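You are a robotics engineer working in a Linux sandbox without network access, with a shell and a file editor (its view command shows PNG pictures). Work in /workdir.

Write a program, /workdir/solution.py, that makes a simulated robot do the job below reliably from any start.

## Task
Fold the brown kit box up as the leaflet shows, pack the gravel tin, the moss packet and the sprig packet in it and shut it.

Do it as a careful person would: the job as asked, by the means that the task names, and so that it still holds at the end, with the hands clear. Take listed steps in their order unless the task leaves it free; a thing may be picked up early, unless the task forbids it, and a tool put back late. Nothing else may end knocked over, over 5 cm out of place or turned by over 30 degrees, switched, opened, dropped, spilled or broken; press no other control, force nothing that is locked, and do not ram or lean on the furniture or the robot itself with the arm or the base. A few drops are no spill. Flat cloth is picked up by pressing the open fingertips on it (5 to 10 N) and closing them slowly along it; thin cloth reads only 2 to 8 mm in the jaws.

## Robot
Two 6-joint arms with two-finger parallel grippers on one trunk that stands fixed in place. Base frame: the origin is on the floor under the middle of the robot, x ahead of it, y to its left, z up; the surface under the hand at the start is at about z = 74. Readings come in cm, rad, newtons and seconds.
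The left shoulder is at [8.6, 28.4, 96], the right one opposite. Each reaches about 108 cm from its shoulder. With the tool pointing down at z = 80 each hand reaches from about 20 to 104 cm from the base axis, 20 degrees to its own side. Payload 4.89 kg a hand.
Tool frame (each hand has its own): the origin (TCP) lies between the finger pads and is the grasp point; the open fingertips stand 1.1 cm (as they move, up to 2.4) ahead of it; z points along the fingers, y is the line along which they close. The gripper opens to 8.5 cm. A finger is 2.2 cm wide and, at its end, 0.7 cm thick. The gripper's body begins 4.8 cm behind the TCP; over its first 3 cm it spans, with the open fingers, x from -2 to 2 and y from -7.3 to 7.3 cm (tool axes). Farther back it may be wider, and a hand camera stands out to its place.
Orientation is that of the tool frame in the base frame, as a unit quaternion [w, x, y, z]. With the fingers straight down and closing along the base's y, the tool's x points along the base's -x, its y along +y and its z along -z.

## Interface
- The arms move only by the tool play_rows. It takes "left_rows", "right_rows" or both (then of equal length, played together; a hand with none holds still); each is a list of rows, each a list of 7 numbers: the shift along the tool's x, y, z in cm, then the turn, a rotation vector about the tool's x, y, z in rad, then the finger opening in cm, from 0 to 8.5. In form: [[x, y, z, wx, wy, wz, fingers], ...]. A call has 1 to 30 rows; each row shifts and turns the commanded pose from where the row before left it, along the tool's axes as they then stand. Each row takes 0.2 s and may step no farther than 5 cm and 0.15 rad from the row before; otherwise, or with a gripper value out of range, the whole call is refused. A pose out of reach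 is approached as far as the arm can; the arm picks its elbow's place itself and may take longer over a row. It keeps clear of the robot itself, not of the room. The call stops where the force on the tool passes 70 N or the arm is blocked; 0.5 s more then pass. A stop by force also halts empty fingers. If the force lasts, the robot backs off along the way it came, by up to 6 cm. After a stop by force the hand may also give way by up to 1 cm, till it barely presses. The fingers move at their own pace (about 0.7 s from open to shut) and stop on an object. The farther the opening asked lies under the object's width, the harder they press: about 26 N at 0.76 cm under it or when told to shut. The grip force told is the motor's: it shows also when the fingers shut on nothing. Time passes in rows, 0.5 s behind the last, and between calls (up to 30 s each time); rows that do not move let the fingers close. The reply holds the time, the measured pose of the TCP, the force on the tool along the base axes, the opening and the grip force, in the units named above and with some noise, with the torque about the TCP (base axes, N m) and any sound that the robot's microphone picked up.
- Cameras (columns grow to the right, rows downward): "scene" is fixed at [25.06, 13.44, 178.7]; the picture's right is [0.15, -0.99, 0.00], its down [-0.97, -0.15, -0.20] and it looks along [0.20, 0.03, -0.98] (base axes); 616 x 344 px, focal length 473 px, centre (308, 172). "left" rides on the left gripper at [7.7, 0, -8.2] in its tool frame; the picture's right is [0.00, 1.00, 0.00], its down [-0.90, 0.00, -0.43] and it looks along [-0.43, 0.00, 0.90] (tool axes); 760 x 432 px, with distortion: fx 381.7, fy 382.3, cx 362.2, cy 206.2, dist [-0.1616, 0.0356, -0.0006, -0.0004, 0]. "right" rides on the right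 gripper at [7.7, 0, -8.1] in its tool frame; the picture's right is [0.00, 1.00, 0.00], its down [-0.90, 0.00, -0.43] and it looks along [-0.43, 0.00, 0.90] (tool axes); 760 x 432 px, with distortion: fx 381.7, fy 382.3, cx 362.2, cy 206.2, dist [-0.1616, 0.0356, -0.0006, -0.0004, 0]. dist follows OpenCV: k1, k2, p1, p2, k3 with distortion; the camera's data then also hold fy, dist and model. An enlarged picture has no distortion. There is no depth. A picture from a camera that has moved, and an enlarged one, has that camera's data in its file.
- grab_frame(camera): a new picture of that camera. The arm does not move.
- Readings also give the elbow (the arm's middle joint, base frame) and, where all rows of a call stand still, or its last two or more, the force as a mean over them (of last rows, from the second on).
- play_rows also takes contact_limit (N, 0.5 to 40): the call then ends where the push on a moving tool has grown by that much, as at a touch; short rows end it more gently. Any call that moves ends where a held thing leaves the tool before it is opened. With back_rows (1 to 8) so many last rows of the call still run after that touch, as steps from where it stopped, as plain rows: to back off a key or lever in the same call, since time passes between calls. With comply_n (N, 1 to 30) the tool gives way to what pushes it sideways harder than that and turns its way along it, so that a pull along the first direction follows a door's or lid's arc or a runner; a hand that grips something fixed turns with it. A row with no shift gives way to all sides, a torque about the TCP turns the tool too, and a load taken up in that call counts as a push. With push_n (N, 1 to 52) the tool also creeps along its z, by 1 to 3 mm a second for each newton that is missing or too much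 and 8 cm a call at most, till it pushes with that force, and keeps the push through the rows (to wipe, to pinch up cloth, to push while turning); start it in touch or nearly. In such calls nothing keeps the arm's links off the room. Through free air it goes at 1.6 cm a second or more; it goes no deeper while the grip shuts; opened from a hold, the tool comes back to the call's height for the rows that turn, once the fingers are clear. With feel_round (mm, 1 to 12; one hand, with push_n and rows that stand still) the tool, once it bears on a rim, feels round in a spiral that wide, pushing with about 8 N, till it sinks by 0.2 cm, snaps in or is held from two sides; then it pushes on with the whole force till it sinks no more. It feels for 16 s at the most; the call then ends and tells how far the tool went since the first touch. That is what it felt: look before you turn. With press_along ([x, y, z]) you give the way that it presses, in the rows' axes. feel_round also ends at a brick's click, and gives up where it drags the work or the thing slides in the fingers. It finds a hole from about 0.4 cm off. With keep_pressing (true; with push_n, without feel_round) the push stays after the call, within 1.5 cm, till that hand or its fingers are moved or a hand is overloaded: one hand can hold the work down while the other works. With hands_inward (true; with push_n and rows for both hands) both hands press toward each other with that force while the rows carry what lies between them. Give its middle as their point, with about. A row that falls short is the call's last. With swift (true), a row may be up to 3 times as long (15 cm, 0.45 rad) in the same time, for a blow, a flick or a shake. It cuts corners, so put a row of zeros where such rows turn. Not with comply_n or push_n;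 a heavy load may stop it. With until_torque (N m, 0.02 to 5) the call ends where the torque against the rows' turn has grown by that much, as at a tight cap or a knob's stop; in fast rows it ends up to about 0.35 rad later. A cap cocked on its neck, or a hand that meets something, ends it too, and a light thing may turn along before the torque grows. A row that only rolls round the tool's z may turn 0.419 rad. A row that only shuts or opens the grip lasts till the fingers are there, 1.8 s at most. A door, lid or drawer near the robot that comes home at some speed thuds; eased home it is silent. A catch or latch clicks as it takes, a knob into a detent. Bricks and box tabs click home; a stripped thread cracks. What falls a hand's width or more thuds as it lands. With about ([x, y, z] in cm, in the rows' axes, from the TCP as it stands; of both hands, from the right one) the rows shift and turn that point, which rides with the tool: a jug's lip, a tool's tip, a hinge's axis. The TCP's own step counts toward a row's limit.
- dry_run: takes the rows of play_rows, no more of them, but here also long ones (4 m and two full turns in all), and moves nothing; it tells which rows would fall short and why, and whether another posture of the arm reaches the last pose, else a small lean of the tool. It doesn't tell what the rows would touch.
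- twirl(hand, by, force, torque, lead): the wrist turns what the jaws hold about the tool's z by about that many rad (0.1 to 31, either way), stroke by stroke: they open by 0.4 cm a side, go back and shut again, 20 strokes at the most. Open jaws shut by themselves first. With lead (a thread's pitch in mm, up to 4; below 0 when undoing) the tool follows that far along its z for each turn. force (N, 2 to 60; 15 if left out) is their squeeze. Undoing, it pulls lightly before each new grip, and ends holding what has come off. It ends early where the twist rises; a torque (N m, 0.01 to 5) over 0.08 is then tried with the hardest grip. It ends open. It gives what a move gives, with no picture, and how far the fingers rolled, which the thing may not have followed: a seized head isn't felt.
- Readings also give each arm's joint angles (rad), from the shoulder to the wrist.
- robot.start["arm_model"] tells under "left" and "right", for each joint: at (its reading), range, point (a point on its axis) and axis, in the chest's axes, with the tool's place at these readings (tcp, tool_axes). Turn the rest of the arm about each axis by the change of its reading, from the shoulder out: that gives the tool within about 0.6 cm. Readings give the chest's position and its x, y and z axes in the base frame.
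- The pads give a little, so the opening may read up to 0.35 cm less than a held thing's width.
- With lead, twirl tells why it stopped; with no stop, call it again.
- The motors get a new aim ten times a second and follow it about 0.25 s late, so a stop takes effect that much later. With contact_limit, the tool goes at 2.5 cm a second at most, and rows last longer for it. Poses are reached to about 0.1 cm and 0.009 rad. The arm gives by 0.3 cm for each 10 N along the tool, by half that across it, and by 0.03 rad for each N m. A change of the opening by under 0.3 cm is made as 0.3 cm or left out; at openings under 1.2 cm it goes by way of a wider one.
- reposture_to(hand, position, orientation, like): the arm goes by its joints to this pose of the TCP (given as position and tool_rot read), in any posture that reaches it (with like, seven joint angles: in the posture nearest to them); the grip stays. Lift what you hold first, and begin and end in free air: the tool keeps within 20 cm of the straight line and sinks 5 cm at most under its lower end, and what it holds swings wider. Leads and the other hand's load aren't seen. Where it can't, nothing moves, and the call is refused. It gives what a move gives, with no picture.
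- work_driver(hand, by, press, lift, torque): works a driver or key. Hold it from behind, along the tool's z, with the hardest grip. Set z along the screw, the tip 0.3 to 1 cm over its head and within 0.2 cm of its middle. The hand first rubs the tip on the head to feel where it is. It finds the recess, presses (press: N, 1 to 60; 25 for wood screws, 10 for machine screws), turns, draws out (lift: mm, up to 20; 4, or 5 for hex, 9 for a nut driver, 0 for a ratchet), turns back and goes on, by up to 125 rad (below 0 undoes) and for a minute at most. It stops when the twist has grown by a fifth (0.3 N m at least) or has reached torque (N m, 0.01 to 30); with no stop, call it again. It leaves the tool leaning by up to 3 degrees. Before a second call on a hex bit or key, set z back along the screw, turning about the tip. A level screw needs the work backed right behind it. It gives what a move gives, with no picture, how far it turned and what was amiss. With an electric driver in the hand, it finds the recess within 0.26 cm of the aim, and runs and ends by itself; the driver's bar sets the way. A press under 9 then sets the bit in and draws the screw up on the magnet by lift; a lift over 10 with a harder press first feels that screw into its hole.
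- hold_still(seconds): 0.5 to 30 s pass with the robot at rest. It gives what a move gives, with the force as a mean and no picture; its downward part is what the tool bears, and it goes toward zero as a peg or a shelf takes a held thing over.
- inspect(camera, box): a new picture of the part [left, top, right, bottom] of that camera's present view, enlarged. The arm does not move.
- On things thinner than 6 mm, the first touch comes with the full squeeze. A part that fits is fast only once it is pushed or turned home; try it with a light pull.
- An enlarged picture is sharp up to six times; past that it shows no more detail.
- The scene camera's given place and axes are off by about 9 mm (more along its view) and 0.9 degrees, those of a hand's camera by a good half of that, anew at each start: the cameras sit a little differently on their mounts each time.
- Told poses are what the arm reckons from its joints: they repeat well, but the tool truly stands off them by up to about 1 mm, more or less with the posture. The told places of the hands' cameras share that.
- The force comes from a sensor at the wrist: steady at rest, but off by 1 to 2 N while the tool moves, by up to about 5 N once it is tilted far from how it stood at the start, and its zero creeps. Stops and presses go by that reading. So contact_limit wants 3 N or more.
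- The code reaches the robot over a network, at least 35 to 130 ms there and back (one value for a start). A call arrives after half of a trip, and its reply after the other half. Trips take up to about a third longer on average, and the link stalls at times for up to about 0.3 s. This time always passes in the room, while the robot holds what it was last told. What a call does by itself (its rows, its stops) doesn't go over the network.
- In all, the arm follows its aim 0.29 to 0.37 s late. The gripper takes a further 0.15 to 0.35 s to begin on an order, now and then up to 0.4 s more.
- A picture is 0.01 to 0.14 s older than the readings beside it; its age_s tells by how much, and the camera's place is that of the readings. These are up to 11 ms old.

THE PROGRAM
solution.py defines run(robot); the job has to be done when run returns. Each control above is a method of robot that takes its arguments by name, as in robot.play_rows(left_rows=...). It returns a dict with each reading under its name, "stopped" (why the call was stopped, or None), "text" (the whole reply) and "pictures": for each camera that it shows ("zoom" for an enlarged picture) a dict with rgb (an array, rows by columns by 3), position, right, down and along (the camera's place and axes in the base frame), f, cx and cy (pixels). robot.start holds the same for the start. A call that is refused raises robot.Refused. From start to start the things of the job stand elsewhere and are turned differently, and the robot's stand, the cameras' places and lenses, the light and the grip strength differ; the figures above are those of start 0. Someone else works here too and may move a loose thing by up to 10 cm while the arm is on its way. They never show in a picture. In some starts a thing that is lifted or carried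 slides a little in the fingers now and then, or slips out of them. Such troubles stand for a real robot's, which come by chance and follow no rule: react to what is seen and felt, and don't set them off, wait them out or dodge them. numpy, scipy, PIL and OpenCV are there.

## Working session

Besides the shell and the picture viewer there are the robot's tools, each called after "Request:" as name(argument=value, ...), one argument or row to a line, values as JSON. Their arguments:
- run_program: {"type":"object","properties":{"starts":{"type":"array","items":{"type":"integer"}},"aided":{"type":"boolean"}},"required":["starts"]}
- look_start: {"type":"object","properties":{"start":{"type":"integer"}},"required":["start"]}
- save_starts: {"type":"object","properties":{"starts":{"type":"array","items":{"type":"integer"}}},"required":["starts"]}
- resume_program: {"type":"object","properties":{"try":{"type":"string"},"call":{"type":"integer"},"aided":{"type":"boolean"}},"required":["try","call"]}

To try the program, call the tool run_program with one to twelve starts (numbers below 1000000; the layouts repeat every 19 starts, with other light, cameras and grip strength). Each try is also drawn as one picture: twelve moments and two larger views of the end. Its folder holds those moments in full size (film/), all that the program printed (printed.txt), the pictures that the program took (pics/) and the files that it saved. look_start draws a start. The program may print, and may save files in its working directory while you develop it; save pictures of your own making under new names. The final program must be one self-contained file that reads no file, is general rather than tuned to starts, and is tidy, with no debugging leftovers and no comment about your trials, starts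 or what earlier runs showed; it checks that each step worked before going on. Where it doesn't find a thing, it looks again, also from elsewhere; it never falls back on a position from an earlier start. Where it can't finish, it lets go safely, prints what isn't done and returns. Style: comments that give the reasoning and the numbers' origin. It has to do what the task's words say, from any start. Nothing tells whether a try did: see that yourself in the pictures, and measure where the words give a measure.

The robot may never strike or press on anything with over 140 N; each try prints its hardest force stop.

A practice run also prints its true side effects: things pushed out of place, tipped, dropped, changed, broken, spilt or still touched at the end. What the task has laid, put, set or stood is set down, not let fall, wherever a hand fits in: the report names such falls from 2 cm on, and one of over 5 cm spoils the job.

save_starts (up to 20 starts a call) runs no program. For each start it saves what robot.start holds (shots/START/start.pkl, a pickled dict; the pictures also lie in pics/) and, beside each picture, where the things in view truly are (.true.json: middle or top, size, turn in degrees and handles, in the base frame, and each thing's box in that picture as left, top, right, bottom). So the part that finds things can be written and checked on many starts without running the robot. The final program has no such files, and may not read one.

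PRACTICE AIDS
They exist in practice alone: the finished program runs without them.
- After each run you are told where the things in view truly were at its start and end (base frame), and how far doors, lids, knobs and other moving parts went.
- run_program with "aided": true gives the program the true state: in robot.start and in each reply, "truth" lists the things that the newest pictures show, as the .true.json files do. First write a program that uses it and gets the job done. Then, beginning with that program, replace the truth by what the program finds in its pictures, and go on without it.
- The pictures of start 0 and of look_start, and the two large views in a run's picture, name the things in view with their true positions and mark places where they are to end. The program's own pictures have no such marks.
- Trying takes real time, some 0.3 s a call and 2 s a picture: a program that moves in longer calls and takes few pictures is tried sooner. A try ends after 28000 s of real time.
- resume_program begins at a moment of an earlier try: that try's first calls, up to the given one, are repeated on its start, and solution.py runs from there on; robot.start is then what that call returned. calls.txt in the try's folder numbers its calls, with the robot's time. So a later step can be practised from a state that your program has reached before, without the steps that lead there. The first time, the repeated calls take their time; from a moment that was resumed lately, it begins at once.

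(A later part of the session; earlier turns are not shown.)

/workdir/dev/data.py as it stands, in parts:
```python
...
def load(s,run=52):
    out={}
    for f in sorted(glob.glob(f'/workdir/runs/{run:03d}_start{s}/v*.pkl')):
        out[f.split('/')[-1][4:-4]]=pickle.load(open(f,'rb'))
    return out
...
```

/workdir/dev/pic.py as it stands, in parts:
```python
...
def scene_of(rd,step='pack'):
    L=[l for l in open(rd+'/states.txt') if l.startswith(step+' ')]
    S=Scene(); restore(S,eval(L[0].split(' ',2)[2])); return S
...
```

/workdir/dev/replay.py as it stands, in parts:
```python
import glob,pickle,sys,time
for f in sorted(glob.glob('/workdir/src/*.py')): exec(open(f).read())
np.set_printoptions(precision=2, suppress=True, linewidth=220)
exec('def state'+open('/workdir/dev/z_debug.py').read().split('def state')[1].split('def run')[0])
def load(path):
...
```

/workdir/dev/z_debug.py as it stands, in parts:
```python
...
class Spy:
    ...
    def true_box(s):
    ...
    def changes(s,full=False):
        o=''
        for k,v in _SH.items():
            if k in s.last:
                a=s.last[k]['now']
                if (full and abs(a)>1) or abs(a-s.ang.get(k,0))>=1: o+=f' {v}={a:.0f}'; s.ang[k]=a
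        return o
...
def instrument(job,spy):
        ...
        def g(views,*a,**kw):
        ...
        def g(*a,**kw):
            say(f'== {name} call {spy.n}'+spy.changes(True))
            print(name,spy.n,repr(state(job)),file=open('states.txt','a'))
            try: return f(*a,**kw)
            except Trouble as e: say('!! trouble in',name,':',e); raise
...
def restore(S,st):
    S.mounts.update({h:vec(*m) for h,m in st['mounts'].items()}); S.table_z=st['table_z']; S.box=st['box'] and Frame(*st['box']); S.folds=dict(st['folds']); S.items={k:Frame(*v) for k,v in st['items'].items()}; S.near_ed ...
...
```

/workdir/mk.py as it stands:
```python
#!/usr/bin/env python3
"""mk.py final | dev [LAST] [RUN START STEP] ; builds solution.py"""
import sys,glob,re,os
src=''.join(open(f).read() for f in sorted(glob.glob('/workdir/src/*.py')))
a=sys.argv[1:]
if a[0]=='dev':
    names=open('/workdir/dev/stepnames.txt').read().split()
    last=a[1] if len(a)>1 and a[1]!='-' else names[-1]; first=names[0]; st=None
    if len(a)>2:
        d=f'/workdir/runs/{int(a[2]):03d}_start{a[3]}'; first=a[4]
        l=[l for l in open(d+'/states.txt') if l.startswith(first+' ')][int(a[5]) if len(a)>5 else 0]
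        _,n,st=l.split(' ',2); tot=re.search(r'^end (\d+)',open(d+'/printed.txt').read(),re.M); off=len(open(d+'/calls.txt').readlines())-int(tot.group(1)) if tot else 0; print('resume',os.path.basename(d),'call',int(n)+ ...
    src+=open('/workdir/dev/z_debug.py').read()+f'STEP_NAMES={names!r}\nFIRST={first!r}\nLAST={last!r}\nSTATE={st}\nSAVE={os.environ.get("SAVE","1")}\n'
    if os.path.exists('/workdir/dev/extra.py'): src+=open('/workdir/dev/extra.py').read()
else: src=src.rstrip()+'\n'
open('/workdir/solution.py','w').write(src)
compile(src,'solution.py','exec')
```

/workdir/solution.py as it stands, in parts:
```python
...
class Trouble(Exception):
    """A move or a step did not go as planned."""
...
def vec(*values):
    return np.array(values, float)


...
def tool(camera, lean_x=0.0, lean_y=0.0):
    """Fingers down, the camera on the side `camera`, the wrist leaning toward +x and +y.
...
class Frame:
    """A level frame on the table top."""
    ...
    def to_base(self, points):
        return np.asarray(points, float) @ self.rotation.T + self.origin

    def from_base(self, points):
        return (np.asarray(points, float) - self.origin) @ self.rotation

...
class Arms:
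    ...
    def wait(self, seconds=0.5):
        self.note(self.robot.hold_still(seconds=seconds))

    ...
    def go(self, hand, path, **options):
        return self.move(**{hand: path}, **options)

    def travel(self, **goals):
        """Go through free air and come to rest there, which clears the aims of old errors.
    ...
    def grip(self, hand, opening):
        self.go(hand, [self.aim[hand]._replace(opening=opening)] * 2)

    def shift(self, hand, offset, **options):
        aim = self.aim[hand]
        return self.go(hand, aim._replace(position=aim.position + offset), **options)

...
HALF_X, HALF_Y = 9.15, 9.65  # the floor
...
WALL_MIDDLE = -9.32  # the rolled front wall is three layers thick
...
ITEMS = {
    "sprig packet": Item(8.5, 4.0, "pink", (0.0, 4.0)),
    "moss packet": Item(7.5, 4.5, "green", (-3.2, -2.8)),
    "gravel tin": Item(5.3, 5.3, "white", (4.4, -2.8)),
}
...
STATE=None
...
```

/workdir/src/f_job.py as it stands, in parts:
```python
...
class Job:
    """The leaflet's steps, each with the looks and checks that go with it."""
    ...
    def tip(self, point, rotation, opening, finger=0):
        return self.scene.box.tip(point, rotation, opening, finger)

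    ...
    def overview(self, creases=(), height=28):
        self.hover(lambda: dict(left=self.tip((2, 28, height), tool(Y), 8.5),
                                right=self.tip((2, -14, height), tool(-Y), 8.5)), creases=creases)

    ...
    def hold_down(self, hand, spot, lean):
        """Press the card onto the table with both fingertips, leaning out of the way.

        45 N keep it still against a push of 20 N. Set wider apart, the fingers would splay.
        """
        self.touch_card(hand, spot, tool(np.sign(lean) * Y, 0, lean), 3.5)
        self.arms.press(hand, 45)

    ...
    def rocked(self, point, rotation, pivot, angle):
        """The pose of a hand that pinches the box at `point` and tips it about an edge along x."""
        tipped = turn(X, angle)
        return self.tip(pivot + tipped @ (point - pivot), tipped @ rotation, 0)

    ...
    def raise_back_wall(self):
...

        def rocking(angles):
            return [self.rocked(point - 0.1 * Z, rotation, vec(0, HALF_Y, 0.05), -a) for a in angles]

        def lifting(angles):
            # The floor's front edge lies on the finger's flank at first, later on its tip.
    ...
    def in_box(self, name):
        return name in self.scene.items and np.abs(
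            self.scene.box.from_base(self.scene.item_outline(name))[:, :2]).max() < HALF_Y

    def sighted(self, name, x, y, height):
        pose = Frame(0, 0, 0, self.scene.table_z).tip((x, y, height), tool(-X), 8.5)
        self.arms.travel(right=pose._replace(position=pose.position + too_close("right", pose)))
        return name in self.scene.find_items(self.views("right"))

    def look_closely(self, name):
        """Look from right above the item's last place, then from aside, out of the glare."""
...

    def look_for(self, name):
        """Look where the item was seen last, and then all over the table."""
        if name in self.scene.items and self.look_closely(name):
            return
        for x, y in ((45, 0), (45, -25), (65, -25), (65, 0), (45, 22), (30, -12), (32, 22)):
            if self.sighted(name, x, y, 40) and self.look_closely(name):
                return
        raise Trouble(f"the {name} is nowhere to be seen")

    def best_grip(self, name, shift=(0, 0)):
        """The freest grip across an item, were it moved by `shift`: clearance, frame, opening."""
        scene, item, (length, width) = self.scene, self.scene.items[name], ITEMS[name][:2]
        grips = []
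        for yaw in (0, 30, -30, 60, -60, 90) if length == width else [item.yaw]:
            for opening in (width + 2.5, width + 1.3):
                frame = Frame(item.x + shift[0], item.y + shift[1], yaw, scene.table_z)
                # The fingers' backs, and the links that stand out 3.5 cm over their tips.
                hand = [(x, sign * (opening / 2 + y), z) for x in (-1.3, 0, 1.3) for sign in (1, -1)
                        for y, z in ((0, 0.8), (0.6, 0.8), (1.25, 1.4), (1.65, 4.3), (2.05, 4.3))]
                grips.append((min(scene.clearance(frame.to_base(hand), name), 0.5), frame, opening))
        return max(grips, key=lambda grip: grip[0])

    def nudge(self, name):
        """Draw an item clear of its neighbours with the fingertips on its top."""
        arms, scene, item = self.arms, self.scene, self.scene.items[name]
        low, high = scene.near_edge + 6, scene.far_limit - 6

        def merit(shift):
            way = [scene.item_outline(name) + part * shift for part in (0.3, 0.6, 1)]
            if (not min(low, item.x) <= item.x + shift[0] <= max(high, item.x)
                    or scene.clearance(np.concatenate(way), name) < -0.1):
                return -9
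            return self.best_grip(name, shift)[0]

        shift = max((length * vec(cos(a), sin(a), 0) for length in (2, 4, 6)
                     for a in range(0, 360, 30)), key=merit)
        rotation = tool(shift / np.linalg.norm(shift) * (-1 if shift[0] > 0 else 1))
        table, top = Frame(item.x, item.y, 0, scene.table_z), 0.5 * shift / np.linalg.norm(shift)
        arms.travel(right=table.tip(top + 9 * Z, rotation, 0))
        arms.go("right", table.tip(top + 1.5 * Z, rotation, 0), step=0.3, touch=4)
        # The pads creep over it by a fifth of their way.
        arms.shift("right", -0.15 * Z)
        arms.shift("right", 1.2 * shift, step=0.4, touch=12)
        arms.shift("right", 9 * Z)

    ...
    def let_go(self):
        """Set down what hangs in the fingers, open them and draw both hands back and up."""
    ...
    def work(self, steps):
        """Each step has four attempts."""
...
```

View /workdir/runs/090_start21/film.png

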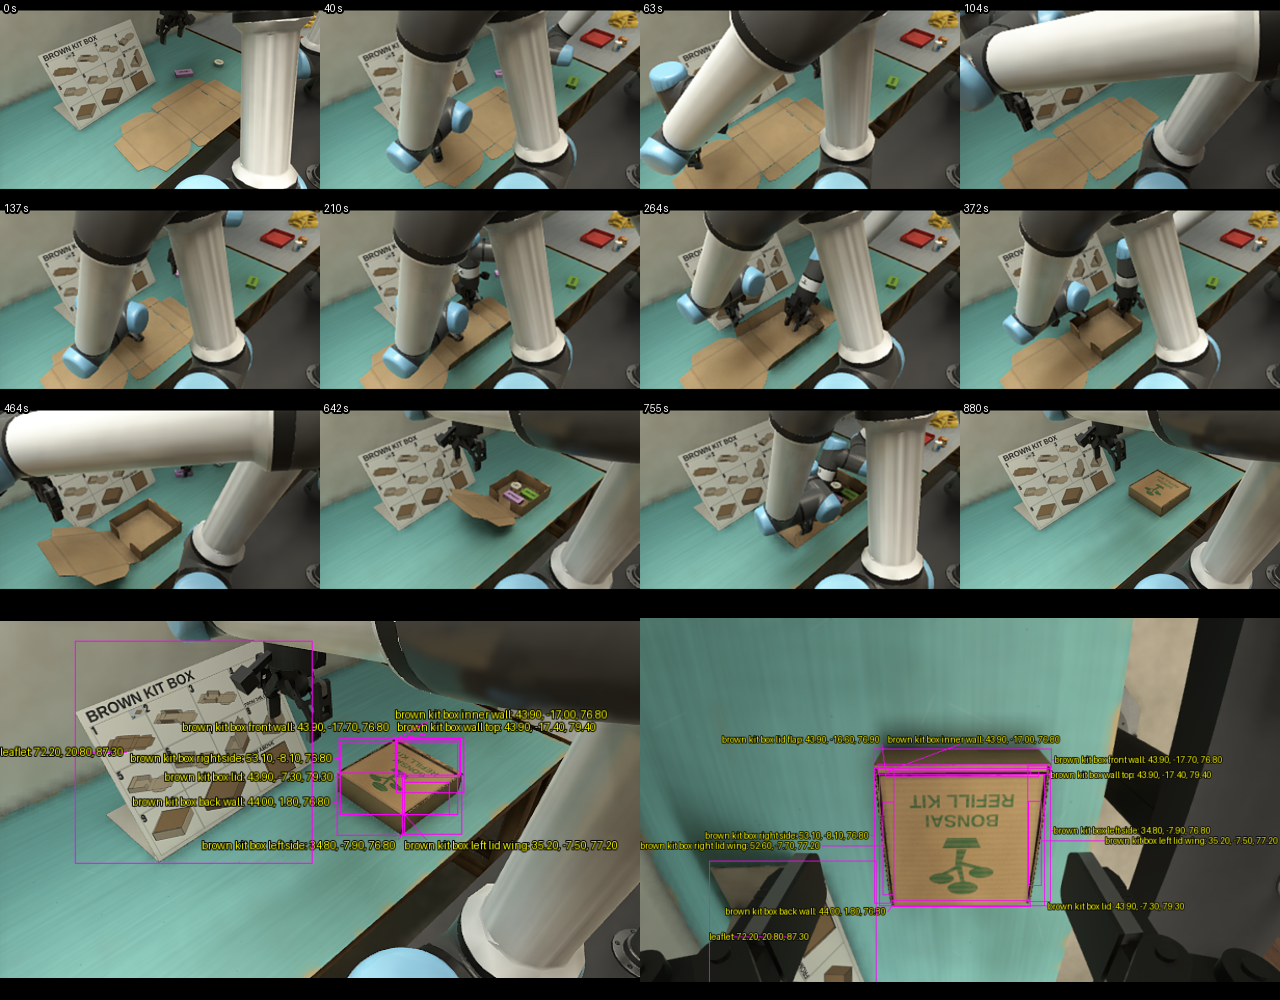

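```bash
cd /workdir; echo 25; sed -n 26,36p /tmp/p25.txt; for s in 26 21; do echo $s; grep -nE -B6 -A12 "w0\.[0-9]+ |left the" /tmp/p$s.txt | cut -c1-130 | head -70; done
```

```text
25
 241   501 play r[ 10.35 -52.85  25.97] w3.00 F[0 0 0]
 242   504 play r[ 10.43 -52.76  13.98] w8.50 F[0 0 0]
   #34 find_item sprig packet [55.39 26.96  1.  ] err [ 0.19 -0.04  0.  ] 
   #35 find_item moss packet [ 61.23 -24.06  67.  ] err [0.13 0.04 0.  ] 
   #36 find_item gravel tin [ 44.22 -22.52   0.  ] err [ -0.08  -0.02 -56.  ] 
 245   506 play r[  1.22 -54.    18.06] w8.50 F[0 0 0]
   #37 find_item sprig packet [55.39 26.96  1.  ] err [ 0.19 -0.04  0.  ] 
   #38 find_item moss packet [ 61.25 -24.01  67.  ] err [0.15 0.09 0.  ] 
   #39 find_item gravel tin [ 44.22 -22.52   0.  ] err [ -0.08  -0.02 -56.  ] 
 252   516 play r[-11.69 -45.25  13.93] w8.50 F[0 0 0]
   #41 find_item sprig packet [55.39 26.96  1.  ] err [ 0.19 -0.04  0.  ] 
26
1- 195   402 play r[  3.52 -50.66  14.01] w8.51 F[0 0 0]
2-   #23 find_item sprig packet [ 53.27 -26.85   1.  ] err [-0.03 -0.05  0.  ] 
3-   #24 find_item moss packet [66.19 -8.14 63.  ] err [ 0.09 -0.04 -1.  ] 
4-   #25 find_item gravel tin [ 36.86 -21.37   0.  ] err [-0.84 -0.67 14.  ] 
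5- 198   404 play r[  3.95 -50.29   7.97] w6.53 F[1 0 0]
6- 200   409 play r[  4.   -50.3    0.79] w6.53 F[0 0 0]
7: 201   411 play r[  4.01 -50.31   0.17] w0.00 F[0 0 0]
8- 203   415 play r[  4.01 -50.31   0.23] w3.00 F[0 0 0]
9- 204   416 play r[  3.94 -50.31   8.15] w3.00 F[ 0  0 -1]
10- 205   418 play r[  3.88 -50.26  26.04] w3.00 F[0 0 0]
11- 206   420 play r[  3.97 -50.25  14.1 ] w8.51 F[ 0 -1  0]
12-   #26 find_item sprig packet [ 47.28 -22.11   1.  ] err [ 0.08 -0.11  1.  ] 
13-   #27 find_item moss packet [66.21 -8.2  65.  ] err [ 0.11 -0.1   1.  ] 
14-   #28 find_item gravel tin [ 36.86 -21.37   0.  ] err [-0.84 -0.67 14.  ] 
15- 209   422 play r[ -6.1  -52.38  17.91] w8.51 F[1 0 0]
16-   #29 find_item sprig packet [ 47.3 -22.1   0. ] err [ 0.1 -0.1  0. ] 
17-   #30 find_item moss packet [66.21 -8.2  65.  ] err [ 0.11 -0.1   1.  ] 
18-   #31 find_item gravel tin [ 37.7  -20.76   0.  ] err [ 0.   -0.06 14.  ] 
19- 216   431 play r[ 17.24 -31.85  14.04] w8.51 F[0 0 0]
21
33- 253   521 play r[ 11.51 -57.89  14.09] w8.48 F[0 1 0]
34-   #39 find_item sprig packet [44.45 26.77 -1.  ] err [ 0.25 -0.03  0.  ] 
35-   #40 find_item moss packet [40.64 19.97  0.  ] err [ 0.24 -0.13  1.  ] 
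36-   #41 find_item gravel tin [ 53.07 -35.06   0.  ] err [  0.07  -0.16 -10.  ] 
37- 256   524 play r[  9.8  -57.65   8.07] w7.80 F[0 0 1]
38- 258   529 play r[  9.86 -57.63   0.85] w7.80 F[0 1 1]
39: 259   532 play r[  9.85 -57.62   0.03] w0.00 F[-1  1  7]
40- 261   536 play r[  9.85 -57.62   0.09] w3.00 F[0 0 0]
41- 262   537 play r[  9.8  -57.64   7.8 ] w3.00 F[0 1 0]
42- 263   539 play r[  9.83 -57.71  26.07] w3.00 F[0 0 0]
43- 264   540 play r[  9.91 -57.72  14.06] w8.53 F[1 1 1]
44-   #42 find_item sprig packet [44.45 26.77 -1.  ] err [ 0.25 -0.03  0.  ] 
45-   #43 find_item moss packet [40.64 19.97  0.  ] err [ 0.24 -0.13  1.  ] 
46-   #44 find_item gravel tin [ 53.07 -35.06   0.  ] err [ 7.17  0.24 -4.  ] 
47- 267   543 play r[  5.95 -64.75  17.95] w8.53 F[1 1 1]
48-   #45 find_item sprig packet [44.45 26.77 -1.  ] err [ 0.25 -0.03  0.  ] 
49-   #46 find_item moss packet [40.64 19.97  0.  ] err [ 0.24 -0.13  1.  ] 
50-   #47 find_item gravel tin [ 45.89 -35.4    0.  ] err [-0.01 -0.1  -4.  ] 
51- 270   546 play r[ -3.25 -58.29  28.13] w8.53 F[ 1  0 -1]
--
57-   #53 find_item moss packet [40.64 19.97  0.  ] err [ 0.24 -0.13  1.  ] 
58-   #54 find_item gravel tin [ 45.92 -35.46   0.  ] err [ 0.02 -0.16 -4.  ] 
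59- 280   558 play r[  2.77 -58.25   8.01] w7.84 F[0 0 1]
60- 282   563 play r[  2.76 -58.24   0.82] w7.84 F[1 1 1]
61- 283   565 play r[  2.75 -58.23   0.17] w5.24 F[1 1 1]
62- 284   567 play r[  2.72 -58.23   4.04] w5.24 F[ 0  0 -1]
63: 285   570 play r[  4.36 -19.19   3.72] w0.00 F[0 1 0] STOP stopped in row 14 (right hand): the held thing left the tool; the c
64- 287   573 play r[  4.34 -19.18   3.77] w3.00 F[0 0 0]
65- 288   575 play r[  4.35 -19.17  11.78] w3.00 F[0 1 0]
66- 289   576 play r[  4.38 -19.19  26.01] w3.00 F[0 1 0]
67- 290   579 play r[  2.75 -58.28  14.15] w8.53 F[0 1 1]
68-   #55 find_item sprig packet [44.45 26.77 -1.  ] err [ 0.25 -0.03  0.  ] 
69-   #56 find_item moss packet [40.64 19.97  0.  ] err [ 0.24 -0.13  1.  ] 
70-   #57 find_item gravel tin [48.35 -3.68  0.  ] err [  0.85   2.32 -13.  ] 
71- 293   583 play r[  0.93 -33.42  17.92] w8.53 F[0 0 1]
72-   #58 find_item sprig packet [44.45 26.77 -1.  ] err [ 0.25 -0.03  0.  ] 
73-   #59 find_item moss packet [40.7  22.68 -2.  ] err [ 0.3   2.58 -1.  ] 
74-   #60 find_item gravel tin [47.55 -6.12  0.  ] err [  0.05  -0.12 -13.  ] 
75- 300   592 play r[  3.99 -28.83  14.03] w8.53 F[0 1 1]
```

```bash
cd /workdir; for d in runs/0{64,73,78,79,86,90}_start*; do [ -f $d/log.txt ] || continue; awk -v d=$d '/^== pack/{p=1} /^== draw/{p=0} p&&/left the/{print d, $0}' $d/log.txt | cut -c1-130; done; ls -d runs/0{64,73,78,79,86,90}_start* | wc -l; cat dev/xp_drop.txt; cat dev/xp.sh
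```

```text
runs/064_start0   93   432 play r[  4.11 -37.07   7.81] w4.37 F[0 0 0] STOP stopped in row 4 (right hand): the held thing left the
runs/064_start0 !! trouble in pack : stopped in row 4 (right hand): the held thing left the tool; the commanded pose is now the me
runs/078_start11  240   462 play r[ 12.7  -22.28   3.68] w2.76 F[ 1 -1  0] STOP stopped in row 6 (right hand): the held thing left
runs/078_start6  262   512 play r[ -3.05 -31.63   3.7 ] w0.00 F[0 0 0] STOP stopped in row 8 (right hand): the held thing left the
runs/079_start14  257   510 play r[ -3.5  -39.04   3.63] w1.99 F[-1  0  0] STOP stopped in row 5 (right hand): the held thing left
runs/086_start17  244   494 play r[  4.37 -16.95   6.71] w0.00 F[ 0  0 -1] STOP stopped in row 14 (right hand): the held thing lef
runs/086_start18  225   468 play r[-0.28 -4.88  7.65] w0.00 F[0 0 0] STOP stopped in row 20 (right hand): the held thing left the 
runs/086_start2  244   480 play r[  5.02 -23.73   3.9 ] w0.00 F[1 0 0] STOP stopped in row 15 (right hand): the held thing left th
runs/090_start21  285   570 play r[  4.36 -19.19   3.72] w0.00 F[0 1 0] STOP stopped in row 14 (right hand): the held thing left t
39
job.place=Frame(*STATE['place']); opening(**STATE['openings']); A.clicks=2
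drops=DROPS; go=A.go; cur=[None]; pk=job.pack_item
def pack_item(name): cur[0]=name; return pk(name)
job.pack_item=pack_item
def go2(hand,path,**kw):
    if kw.get('carrying') and len(path)>2 and cur[0] in drops:
        y=drops.pop(cur[0]); last=path[-2]; p=S.box.from_base(last.position); p[1]=y
        go(hand,path[:-2]+[last._replace(position=S.box.to_base(p))],**kw); A.grip(hand,8.5); A.wait(2); spy.grab_frame(camera='right'); A.wait()
        t=spy.last[cur[0]]; print('dropped',cur[0],y,S.box.from_base(t['centre']),t['yaw'],t.get('tilt'))
        raise Trouble('test drop')
    return go(hand,path,**kw)
A.go=go2
job.work([job.pack])
for n in ITEMS: t=spy.last[n]; print(n,S.box.from_base(t['centre']),t['yaw'],t.get('tilt'))
#!/bin/bash
# xp.sh RUN START STEP : builds an experiment from stdin (body of exp(job,A,S,spy)), with the state saved at STEP
{ cat <<'P'
def run(robot):
    spy=Spy(robot); job=Job(spy); instrument(job,spy); restore(job.scene,STATE); A=job.arms; S=job.scene
    def opening(**k):
        for h,w in k.items(): A.aim[h]=A.aim[h]._replace(opening=w)
    def truebox():
        spy.grab_frame(camera='scene'); A.wait(); S.box=Frame(*spy.true_box(),S.table_z)
    try:
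P
sed 's/^/        /'
cat <<'P'
    except Trouble as e: print('TROUBLE',e)
    print('end',spy.n,spy.changes(True))
P
} > /workdir/dev/extra.py
cd /workdir; ./mk.py dev - $1 $2 $3 ${4:-0}; rm dev/extra.py
```

```bash
cd /workdir; ls runs | tail -22 | tr '\n' ' '; echo; cat runs/087_start0/printed.txt | cut -c1-160; cat runs/088_start0/printed.txt | cut -c1-160; cat dev/xp_sample.txt; ls runs/088_start0/pics | tr '\n' ' '; cat dev/mont.py
```

```text
086_start0 086_start1 086_start17 086_start18 086_start2 086_start3 086_start9 087_start0 088_start0 089_start0 090_start19 090_start20 090_start21 090_start22 090_start23 090_start24 090_start25 090_start26 090_start27 090_start28 090_start29 090_start30 
dropped sprig packet -9.3 [ 0.04 -4.79  1.32] 179.0 180
Trying again: test drop
Trying again: a finger has landed on something beside the sprig packet
Trying again: a finger has landed on something beside the sprig packet
Trying again: a finger has landed on something beside the sprig packet
Trying again: a finger has landed on something beside the sprig packet
dropped moss packet -10.3 [ -3.13 -10.41   8.72] -1.0 0
Trying again: test drop
dropped gravel tin -9.0 [  1.79 -35.5    1.02] -128.0 0
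Trying again: test drop
Trouble in pack: the gravel tin is nowhere to be seen
Trying again: a finger has landed on something beside the sprig packet
Trying again: a finger has landed on something beside the sprig packet
Trying again: a finger has landed on something beside the sprig packet
Trying again: a finger has landed on something beside the sprig packet
Trying again: a finger has landed on something beside the sprig packet
Trouble in pack: the gravel tin is nowhere to be seen
Trying again: a finger has landed on something beside the sprig packet
Trying again: a finger has landed on something beside the sprig packet
Trying again: a finger has landed on something beside the sprig packet
Trying again: a finger has landed on something beside the sprig packet
Trying again: a finger has landed on something beside the sprig packet
Trouble in pack: the gravel tin is nowhere to be seen
Trying again: a finger has landed on something beside the sprig packet
Trying again: a finger has landed on something beside the sprig packet
Trying again: a finger has landed on something beside the sprig packet
Trying again: a finger has landed on something beside the sprig packet
Trouble in pack: the gravel tin is nowhere to be seen
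Not done: pack
sprig packet [-2.28 -4.21  1.32] 180.0 180
moss packet [-5.7  -9.74  8.72] -1.0 0
gravel tin [ -1.84 -35.03   1.02] -128.0 0
end 698  NS=90 FS=91 NFE=90 FFE=90 NBE=87 FBE=87 FW=90 WT=94 IW=86 BW=32 LID=-2 FWG=1
dropped sprig packet -9.3 (array([ 0.03, -7.68,  2.32]), 179.0, 90)
FAILED the sprig packet is nowhere to be seen (array([ 0.02, -7.68,  2.32]), 179.0, 90)
dropped moss packet -9.0 (array([-3.26, -8.47,  6.32]), -2.0, 29)
FAILED the moss packet is nowhere to be seen (array([-3.25, -8.45,  6.32]), -2.0, 29)
end 148  NS=90 FS=91 NFE=90 FFE=90 NBE=87 FBE=87 FW=90 WT=94 IW=85 BW=33 LID=-1 FWG=1
job.place=Frame(*STATE['place']); opening(**STATE['openings']); A.clicks=2
go=A.go; drop=[None]; cur=[None]
def truth(n):
    A.travel(right=job.tip((0,-26,30),tool(-Y),8.5)); spy.last.pop(n,None); spy.grab_frame(camera='scene'); A.wait(); t=spy.last.get(n)
    return t and (S.box.from_base(t['centre']),t['yaw'],t.get('tilt'))
def go2(hand,path,**kw):
    if kw.get('carrying') and len(path)>1 and drop[0] is not None:
        y,drop[0]=drop[0],None; last=path[-2]; p=S.box.from_base(last.position); p[1]=y
        go(hand,path[:-2]+[last._replace(position=S.box.to_base(p))],**kw); A.grip(hand,8.5); A.wait(1); A.shift(hand,8*Z)
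        print('dropped',cur[0],y,truth(cur[0]))
        raise Trouble('test drop')
    return go(hand,path,**kw)
A.go=go2; ALL=dict(ITEMS); lf=job.look_for
for name,ys in DROPS:
    cur[0]=name
    for y in ys:
        job.overview(); job.look_for(name); drop[0]=y
        try: job.pack_item(name)
        except Trouble: job.let_go()
        job.set_down=set(ALL)-{name}; ib=job.in_box; job.in_box=lambda n:n!=name or ib(n)
        S.items[name]=Frame(*S.box.to_base((ITEMS[name].spot[0],-14,0))[:2],0,S.table_z)
        try: job.pack()
        except Trouble as e: print('FAILED',e,truth(name)); break
        finally: job.in_box=ib
        print('   recovered',name in job.set_down,truth(name))
254_right.json 254_right.png 257_left.json 257_left.png 258_right.json 258_right.png 261_right.json 261_right.png 274_scene.json 274_scene.png 279_left.json 279_left.png 280_right.json 280_right.png 283_right.json 283_right.png 286_right.json 286_right.png 289_right.json 289_right.png 292_right.json 292_right.png 295_right.json 295_right.png 299_right.json 299_right.png 302_right.json 302_right.png 305_right.json 305_right.png 308_right.json 308_right.png 311_right.json 311_right.png 314_right.json 314_right.png 317_scene.json 317_scene.png 321_left.json 321_left.png 322_right.json 322_right.png 325_right.json 325_right.png 338_scene.json 338_scene.png 343_left.json 343_left.png 344_right.json 344_right.png 347_right.json 347_right.png 350_right.json 350_right.png 353_right.json 353_right.png 356_right.json 356_right.png 359_right.json 359_right.png 362_right.json 362_right.png 366_right.json 366_right.png 369_right.json 369_right.png 372_right.json 372_right.png 375_right.json 375_right.png 378_right.json 378_right.png 381_right.json 381_right.png 384_right.json 384_right.png 387_right.json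 387_right.png 390_right.json 390_right.png 394_right.json 394_right.png 397_right.json 397_right.png 400_right.json 400_right.png 403_right.json 403_right.png 406_scene.json 406_scene.png import sys,glob,os
from PIL import Image,ImageDraw
# usage: mont.py rundir|- cols scale names...
d=sys.argv[1]
if d=='-': d=sorted(glob.glob('/workdir/runs/*/'),key=os.path.getmtime)[-1]
elif not os.path.isdir(d): d=glob.glob(f'/workdir/runs/{int(d):03d}_*')[0]
cols=int(sys.argv[2]); sc=float(sys.argv[3]); fs=[]
for n in sys.argv[4:]: fs+=sorted(glob.glob(os.path.join(d,n+'.png')))
ims=[Image.open(f).convert('RGB') for f in fs]
w=int(max(i.size[0] for i in ims)*sc); h=int(max(i.size[1] for i in ims)*sc)
W=Image.new('RGB',(w*cols,h*((len(ims)+cols-1)//cols)))
for k,(i,f) in enumerate(zip(ims,fs)):
    s=min(w/i.size[0],h/i.size[1])
    i=i.resize((int(i.size[0]*s),int(i.size[1]*s)),Image.LANCZOS); ImageDraw.Draw(i).text((4,4),os.path.basename(f)[:-4],fill=(255,255,0)); W.paste(i,((k%cols)*w,(k//cols)*h))
W.save('/workdir/pics/m.png'); print(d,W.size)
```

```bash
cd /workdir; python3 dev/mont.py 88 3 0.6 pics/283_right pics/286_right pics/292_right pics/347_right pics/350_right pics/356_right
```

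```text
/workdir/runs/088_start0 (1368, 518)
```

View /workdir/pics/m.png

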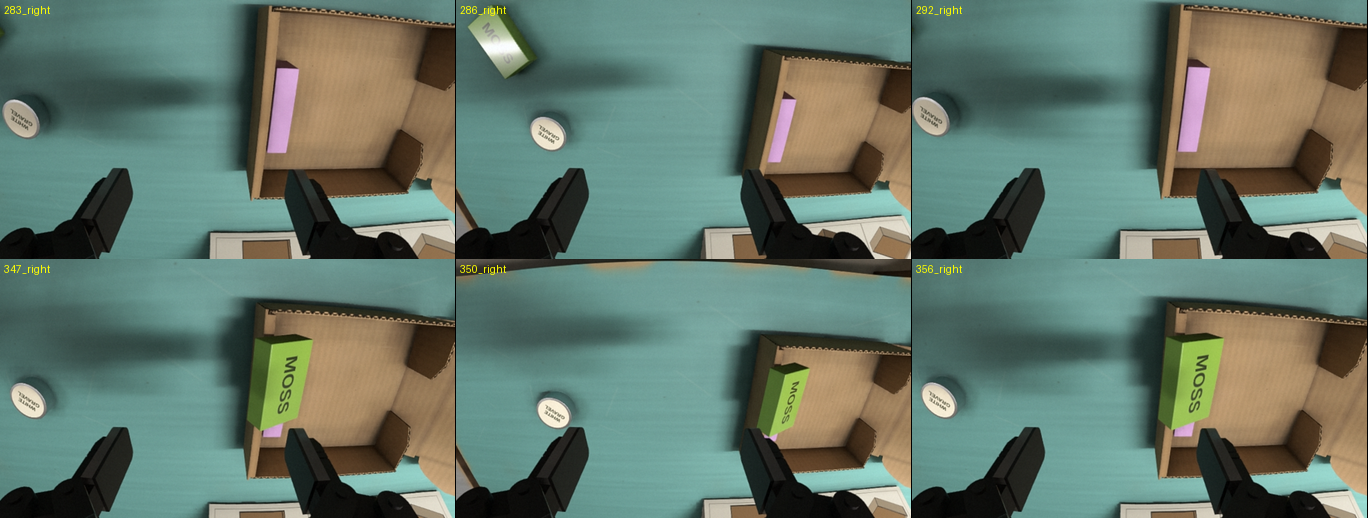

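```bash
cd /workdir; python3 - <<'E'
p='src/f_job.py'
s=open(p).read()
old=s[s.index('    def look_for(self, name):'):s.index('    def best_grip(')]
new='''    def search_table(self, name):
        spots = ((45, 0), (45, -25), (65, -25), (65, 0), (45, 22), (30, -12), (32, 22))
        return any(self.sighted(name, x, y, 40) and self.look_closely(name) for x, y in spots)

    def look_for(self, name):
        """Look where the item was seen last, then all over the table, then at the front wall."""
        if name in self.scene.items and self.look_closely(name) or self.search_table(name):
            return
        self.rake_front_wall(ITEMS[name].spot[0])
        if not self.search_table(name):
            raise Trouble(f"the {name} is nowhere to be seen")

    def draw_along(self, start, shift, lowest):
        """Come down over `start` with the shut fingers and draw what they meet along by `shift`.

        Tells whether they met something above the height `lowest`.
        """
        arms, table = self.arms, Frame(*start[:2], 0, self.scene.table_z)
        rotation = tool(shift / np.linalg.norm(shift) * (-1 if shift[0] > 0.5 else 1))
        arms.travel(right=table.tip(10 * Z, rotation, 0))
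        met = arms.go("right", table.tip(lowest * Z, rotation, 0), step=0.3, touch=4)
        arms.shift("right", -0.15 * Z)
        # The pads creep over it by a fifth of their way.
        arms.shift("right", 1.2 * shift, step=0.4, touch=12)
        arms.shift("right", 8 * Z)
        return met

    def steady_box(self):
        """Hold the box by its lid, or it would slide along with an item that is drawn in it."""
        self.overview()
        self.hold_down("left", (0, 20), 5)

    def rake_front_wall(self, x):
        """An item that slips as it crosses the wall may stay on it, or on its edge beside it.

        The fingers first draw it off by its top. Once they fit behind it, they tip it over.
        """
        self.steady_box()
        box = self.scene.box
        for side in (1, -1):
            for _ in range(3):
                if not self.draw_along(box.to_base((x, WALL_MIDDLE + 1.9 * side, 0)),
                                       box.rotation @ (0, 4 * side, 0), 3.4):
                    break
        self.let_go()

'''
s=s.replace(old,new)
old=s[s.index("        rotation = tool(shift / np.linalg.norm(shift) * (-1 if shift[0] > 0 else 1))\n        table, top"):s.index('    def pack_item(')]
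new='''        if self.in_box(name):
            self.steady_box()
        self.draw_along(item.origin + 0.5 * shift / np.linalg.norm(shift), shift, 1.5)
        self.let_go()

'''
s=s.replace(old,new).replace("arms, scene, item = self.arms, self.scene, self.scene.items[name]\n        low","scene, item = self.scene, self.scene.items[name]\n        low")
s=s.replace('''        def rocking(angles):
            return [self.rocked(point - 0.1 * Z, rotation, vec(0, HALF_Y, 0.05), -a) for a in angles]
''','''        def rocking(angles):
            return [self.rocked(point - 0.1 * Z, rotation, vec(0, HALF_Y, 0.05), -a)
                    for a in angles]
''')
open(p,'w').write(s)
E
awk 'length>100 {print FILENAME": "FNR}' src/*.py
cat > dev/xpm.py <<'E'
#!/usr/bin/env python3
"""xpm.py RUN STEP s1,s2,.. < body : experiment resumable from several starts; START names which"""
import sys,re,glob
run,step,starts=int(sys.argv[1]),sys.argv[2],[int(x) for x in sys.argv[3].split(',')]
src=''.join(open(f).read() for f in sorted(glob.glob('/workdir/src/*.py')))
names=open('/workdir/dev/stepnames.txt').read().split(); T={}
for s in starts:
    d=f'/workdir/runs/{run:03d}_start{s}'
    l=[l for l in open(d+'/states.txt') if l.startswith(step+' ')][0]; _,n,st=l.split(' ',2)
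    calls=open(d+'/calls.txt').readlines(); off=len(calls)-int(re.search(r'^end (\d+)',open(d+'/printed.txt').read(),re.M).group(1))
    n=int(n)+off; st=eval(st); T[s]=st; print('resume',f'{run:03d}_start{s}','call',n,calls[n-1][:60].strip())
body=''.join('        '+l for l in sys.stdin)
src+=open('/workdir/dev/z_debug.py').read()+f'STEP_NAMES={names!r}\nSAVE=0\nSTATES={T!r}\n'+'''
def run(robot):
    spy=Spy(robot); job=Job(spy); instrument(job,spy); A=job.arms; S=job.scene
    spy.grab_frame(camera='scene'); spy.grab_frame(camera='right'); A.wait(); tb=spy.true_box()
    def key(s):
        st=STATES[s]; return np.abs(np.array(st['box'][:3])-tb).sum()+sum(np.abs(np.array(v[:2])-spy.last[k]['centre'][:2]).sum() for k,v in st['items'].items() if k in spy.last)
    START=min(STATES,key=key); STATE=STATES[START]; restore(S,STATE); print('start',START)
    job.place=STATE['place'] and Frame(*STATE['place']); A.clicks=STATE['clicks']; job.set_down=set(STATE['set_down'])
    for h,w in STATE['openings'].items(): A.aim[h]=A.aim[h]._replace(opening=w)
    try:
'''+body+'''
    except Trouble as e: print('TROUBLE',e)
    print('end',spy.n,spy.changes(True))
'''
open('/workdir/solution.py','w').write(src); compile(src,'s','exec')
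E
chmod +x dev/xpm.py
cat > dev/xp_drop2.txt <<'E'
drops=DROPS[START]; go=A.go; cur=[None]; pk=job.pack_item
def truth(n):
    spy.last.pop(n,None); spy.grab_frame(camera='right'); A.wait()
    if n not in spy.last: spy.grab_frame(camera='scene'); A.wait()
    t=spy.last.get(n); return t and (S.box.from_base(t['centre']),t['yaw'],t.get('tilt'))
def pack_item(name): cur[0]=name; return pk(name)
job.pack_item=pack_item
def go2(hand,path,**kw):
    if kw.get('carrying') and len(path)>1 and drops.get(cur[0].split()[0]):
        y=drops[cur[0].split()[0]].pop(0); last=path[-2]; p=S.box.from_base(last.position); p[1]=y
        go(hand,path[:-2]+[last._replace(position=S.box.to_base(p))],**kw); A.grip(hand,8.5); A.wait(1); A.shift(hand,10*Z)
        print('dropped',cur[0],y,truth(cur[0]))
        raise Trouble('test drop')
    return go(hand,path,**kw)
A.go=go2
for f in ('rake_front_wall','nudge'):
    def w(a,f=f,g=getattr(job,f)):
        g(a); print('  ',f,truth(cur[0]) if cur[0] else '')
    setattr(job,f,w)
job.work([job.pack]); A.travel(right=job.tip((0,0,22),tool(-X),8.5))
for n in ITEMS: print(n,truth(n),n in job.set_down)
E
sed "s/DROPS/{19:dict(sprig=[-9.3],moss=[-8.0],gravel=[-10.5]),20:dict(sprig=[-10.5],moss=[-9.2],gravel=[-8]),22:dict(sprig=[-8],moss=[-10.5],gravel=[-9.2])}/" dev/xp_drop2.txt | dev/xpm.py 90 pack 19,20,22
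```

```text
resume 090_start19 call 191 191 412.2 s grab_frame
resume 090_start20 call 189 189 397.0 s grab_frame
resume 090_start22 call 189 189 407.3 s grab_frame
```

```bash
cd /workdir; sed -n 211,215p runs/086_start0/calls.txt | cut -c1-80; grep "^pack" runs/086_start0/states.txt | cut -c1-20
```

```text
211 420.8 s play_rows
212 421.9 s hold_still
213 421.9 s grab_frame
214 422.0 s grab_frame
215 423.1 s play_rows
pack 214 {'mounts': 
```

Request:
resume_program(
  try="090_start19",
  call=191,
  aided=true,
)

```text
start 19: the program ran to its end; ended at 909 s after 313 calls; force stops 0; side effects: moss packet was let fall 4 cm into its place; picture: runs/091_start19/film.png
truly, at the start (base frame, cm): brown kit box middle [42.5, 22.5, 74.1], turned -8.0 degrees; gravel tin middle [48.6, -15.0, 75.0], turned -128.0 degrees; brown kit box inside top [42.5, 22.7, 74.3], turned -8.0 degrees; moss packet middle [36.6, -18.9, 75.0], turned 28.0 degrees; sprig packet middle [67.0, -2.5, 75.0], turned -123.0 degrees; brown kit box right back ear middle [56.0, 32.9, 74.1], turned to 0.0 degrees (shut 90.0, open 0.0); brown kit box right side middle [54.2, 20.8, 74.1], turned to 0.0 degrees (shut 90.0, open 0.0); brown kit box back wall middle [44.3, 34.7, 74.1], turned to -0.0 degrees (shut 90.0, open 0.0); leaflet middle [77.9, 28.3, 87.3], turned -91.0 degrees; brown kit box right lid wing middle [56.8, 45.1, 74.1], turned to 0.0 degrees (shut 90.0, open 0.0); brown kit box lid middle [46.0, 46.4, 74.1], turned to 0.0 degrees (shut 90.0, open 0.0); brown kit box right front ear middle [52.4, 8.6, 74.1], turned to -0.0 degrees (shut 90.0, open 0.0); brown kit box front wall middle [40.7, 10.3, 74.1], turned to -0.0 degrees (shut 90.0, open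 0.0); brown kit box left back ear middle [32.6, 36.4, 74.1], turned to 0.0 degrees (shut 90.0, open 0.0); brown kit box left side middle [30.8, 24.2, 74.1], turned to 0.0 degrees (shut 90.0, open 0.0); brown kit box wall top middle [40.2, 7.4, 74.1], turned to -0.0 degrees (shut 90.0, open 0.0)
truly, at the end (base frame, cm): brown kit box middle [48.9, 22.0, 74.1], turned -2.0 degrees; gravel tin middle [53.0, 19.1, 75.3], turned 95.0 degrees; brown kit box inside top [49.0, 22.2, 74.3], turned -2.0 degrees; moss packet middle [45.5, 19.4, 75.3], turned -2.0 degrees; sprig packet middle [49.1, 26.1, 75.3], turned 178.0 degrees; brown kit box wall top middle [48.6, 12.7, 79.4], turned to 93.2 degrees (shut 90.0, open 0.0); brown kit box inner wall middle [48.6, 13.1, 76.8], turned to 86.0 degrees (shut 90.0, open 0.0); brown kit box right side middle [58.1, 21.7, 76.8], turned to 89.6 degrees (shut 90.0, open 0.0); brown kit box left side middle [39.8, 22.4, 76.8], turned to 89.6 degrees (shut 90.0, open 0.0); brown kit box front wall middle [48.6, 12.4, 76.8], turned to 89.5 degrees (shut 90.0, open 0.0); brown kit box right front ear middle [54.8, 12.5, 76.8], turned to 89.6 degrees (shut 90.0, open 0.0); brown kit box right back ear middle [55.5, 31.2, 76.8], turned to 87.9 degrees (shut 90.0, open 0.0); brown kit box left front ear middle [42.4, 12.9, 76.8], turned to 89.6 degrees (shut 90.0, open 0.0); brown kit box left back ear middle [43.1, 31.7, 76.8], turned to 88.1 degrees (shut 90.0, open 0.0); brown kit box back wall middle [49.4, 34.4, 74.2], turned to 0.4 degrees (shut 90.0, open 0.0); brown kit box lid middle [49.8, 46.2, 74.2], turned to -0.5 degrees (shut 90.0, open 0.0)
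truly, parts that move: brown kit box right back ear turns from 90 (shut) to 0 (open) degrees: 0 at the start, 0 to 151.6 on the way, 87.9 at the end; brown kit box right side turns from 90 (shut) to 0 (open) degrees: 0 at the start, 0 to 128.7 on the way, 89.6 at the end; brown kit box back wall turns from 90 (shut) to 0 (open) degrees: -0 at the start, -0.1 to 90.5 on the way, 0.4 at the end; brown kit box right lid wing turns from 90 (shut) to 0 (open) degrees: 0 at the start, 0 to 0.4 on the way, 0.4 at the end; brown kit box lid turns from 90 (shut) to 0 (open) degrees: 0 at the start, -2.5 to 1 on the way, -0.5 at the end; brown kit box right front ear turns from 90 (shut) to 0 (open) degrees: -0 at the start, -0 to 138.5 on the way, 89.6 at the end; brown kit box front wall turns from 90 (shut) to 0 (open) degrees: -0 at the start, -0 to 91.1 on the way, 89.5 at the end; brown kit box left back ear turns from 90 (shut) to 0 (open) degrees: 0 at the start, -0.3 to 151.9 on the way, 88.1 at the end
start 19
dropped sprig packet -9.3 (array([-0.08, -9.32,  6.6 ]), 178.0, 3)
Trying again: test drop
   rake_front_wall (array([  0.05, -15.42,   1.  ]), 178.0, 180)
Trouble in pack: the box is not seen where and as it should be
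dropped moss packet -8.0 (array([-3.45, -6.77,  2.5 ]), -3.0, 90)
Trying again: test drop
   rake_front_wall (array([-3.26, -3.49,  1.3 ]), -3.0, 180)
dropped gravel tin -10.5 (array([  4.25, -15.8 ,   1.  ]), 126.0, 180)
Trying again: test drop
The box is folded, packed and shut.
sprig packet (array([-0.09,  4.04,  1.3 ]), 178.0, 180) True
moss packet (array([-3.43, -2.8 ,  1.3 ]), -2.0, 180) True
gravel tin (array([ 4.07, -2.81,  1.3 ]), 95.0, 180) True
end 313  NS=90 FS=90 NFE=90 FFE=90 NBE=88 FBE=88 FW=90 WT=93 IW=86
```

```bash
cd /workdir; grep -vE "find_item|fit_box" runs/091_start19/log.txt | cut -c1-140 | awk 'NR>=52 && NR<=135'
```

```text
  70   514 play r[-0.03 -7.36  7.57] w0.00 F[0 1 2] STOP touch
  71   515 play r[-0.01 -7.31  7.54] w0.00 F[1 1 4]
  72   518 play r[-0.01 -2.56  7.39] w0.00 F[0 1 1]
  73   519 play r[-0.01 -2.59 15.38] w0.00 F[-1  1  0]
  74   520 play r[-0.   -7.35 10.02] w0.00 F[0 1 0]
  75   522 hold
  76   524 play r[ 0.   -7.41  7.55] w0.00 F[0 0 1] STOP touch
  77   526 play r[ 0.05 -7.36  7.52] w0.00 F[0 1 3]
  78   529 play r[ 0.05 -2.6   7.41] w0.00 F[0 0 1]
  79   530 play r[ 0.04 -2.6  15.46] w0.00 F[-1  1  0]
  80   531 play r[ 0.03 -7.46 10.  ] w0.00 F[-1  1  1]
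  81   533 hold
  82   535 play r[ 0.05 -7.35  7.53] w0.00 F[1 1 2] STOP touch
  83   536 play r[ 0.05 -7.38  7.54] w0.00 F[1 2 4]
  84   540 play r[ 0.   -2.59  7.37] w0.00 F[0 0 1]
  85   541 play r[-0.04 -2.58 15.37] w0.00 F[-1  1  0]
  86   547 play r[ -0.05 -11.28   9.98] w0.00 F[-1  1  1]
  87   548 hold
  88   551 play r[ -0.05 -11.19   7.62] w0.00 F[0 1 1] STOP touch
  89   552 play r[ -0.01 -11.18   7.6 ] w0.00 F[-2  0  4]
  90   555 play r[ -0.   -16.02   7.48] w0.00 F[-1  2  0]
  91   557 play r[ -0.11 -16.05  15.48] w0.00 F[-1  1  0]
  92   558 play r[  0.05 -11.29  10.  ] w0.00 F[-1  0  0]
  93   559 hold
  94   564 play r[  0.02 -11.28   3.35] w0.00 F[-1  1  1]
  95   565 play r[  0.05 -11.3    3.25] w0.00 F[0 1 1]
  96   569 play r[  0.06 -16.11   3.25] w0.00 F[-1  1  1]
  97   571 play r[  0.11 -16.06  11.22] w0.00 F[0 1 0]
  98   572 hold
  99   575 play r[  0.09 -16.08  11.33] w3.00 F[0 2 0]
 100   576 play r[  0.03 -16.04  19.3 ] w3.00 F[0 0 1]
 101   578 play r[  0.03 -16.01  26.01] w3.00 F[0 0 2]
 102   584 play l[-0.01 19.87 -0.  ] w6.20 F[-2 -2 24]
 103   585 play l[-0.03 20.56  6.57] w5.36 F[0 0 0] STOP stopped in row 2 (left hand): the held thing left the tool; the comman
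 104   586 play l[ 0.05 20.5   8.55] w5.36 F[0 0 0]
 105   588 play l[-0.01 20.47 25.96] w5.36 F[0 0 0]
 107   589 hold
 108   592 play r[ -3.01 -21.85  40.07] w8.52 F[0 2 1]
 109   593 hold
 111   596 play r[  0.08 -15.41  14.  ] w8.52 F[0 1 1]
 112   597 hold
 114   602 play l[ 1.97 27.98 27.97] w8.52 F[0 0 0] r[  2.03 -14.07  28.12] w8.52 F[0 1 0]
 115   603 hold
!! trouble in pack : the box is not seen where and as it should be
 118   605 hold
 119   606 play l[ 1.97 27.97 28.06] w8.52 F[0 0 0] r[  2.   -14.05  27.99] w8.52 F[-1  1  0]
 120   607 hold
== pack call 122 NS=90 FS=90 NFE=90 FFE=90 NBE=88 FBE=88 FW=90 WT=94 IW=86
 123   609 play l[ 2.07 28.03 27.94] w8.52 F[0 0 0] r[  1.98 -13.99  27.98] w8.52 F[-1  0  0]
 124   610 hold
 127   614 play r[  0.16 -15.41  14.09] w8.52 F[0 1 1]
 128   615 hold
 130   617 play r[  0.1  -15.41   8.  ] w5.32 F[0 1 1]
 131   618 hold
 132   622 play r[  0.13 -15.39   0.93] w5.32 F[-1  0  1] STOP touch
 133   624 play r[  0.13 -15.39   0.74] w3.92 F[-1  0  2]
 134   626 play r[  0.12 -15.41   8.05] w3.92 F[0 0 0]
 135   628 play r[0.   3.95 3.95] w3.92 F[-1  1  1]
 136   631 play r[0.09 3.98 1.04] w3.92 F[0 1 3] STOP touch
 137   632 play r[0.09 3.98 1.21] w5.04 F[0 1 2]
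 138   634 play r[ 0.08  3.99 10.18] w5.04 F[-1  1  1]
 139   636 play r[ 0.02  4.03 14.01] w8.52 F[0 1 1]
 140   637 hold
 142   640 play l[ 1.96 28.04 27.96] w8.52 F[0 0 0] r[  2. -14.  28.] w8.52 F[0 1 0]
 143   641 hold
 146   645 play r[-10.61 -41.48  13.97] w8.52 F[1 1 1]
 147   646 hold
 149   648 play r[-10.73 -41.39   8.03] w7.04 F[0 1 2]
 150   649 hold
 151   653 play r[-10.67 -41.37   0.84] w7.04 F[-1  1  2]
 152   655 play r[-10.67 -41.37   0.3 ] w4.40 F[-1  1  1]
 153   657 play r[-10.72 -41.41   4.05] w4.40 F[-1  1  1]
 154   660 play r[-3.3  -7.99  8.04] w4.40 F[-1  0  0]
 155   662 play r[-3.3  -8.    9.09] w8.52 F[0 0 1]
 156   664 hold
 157   665 play r[-3.31 -8.02 19.06] w8.52 F[0 1 1]
 159   667 hold
 160   668 hold
 161   669 play r[-3.32 -8.01 19.07] w8.52 F[0 1 1]
 162   671 play r[-3.3  -8.   27.08] w8.52 F[0 1 0]
 163   672 play r[-3.32 -8.01 27.07] w8.52 F[0 2 0]
 164   674 play r[-10.91 -41.38  14.19] w8.52 F[0 2 0]
 165   676 hold
 167   677 play r[-14.44 -48.51  17.85] w8.52 F[-1  1  1]
```

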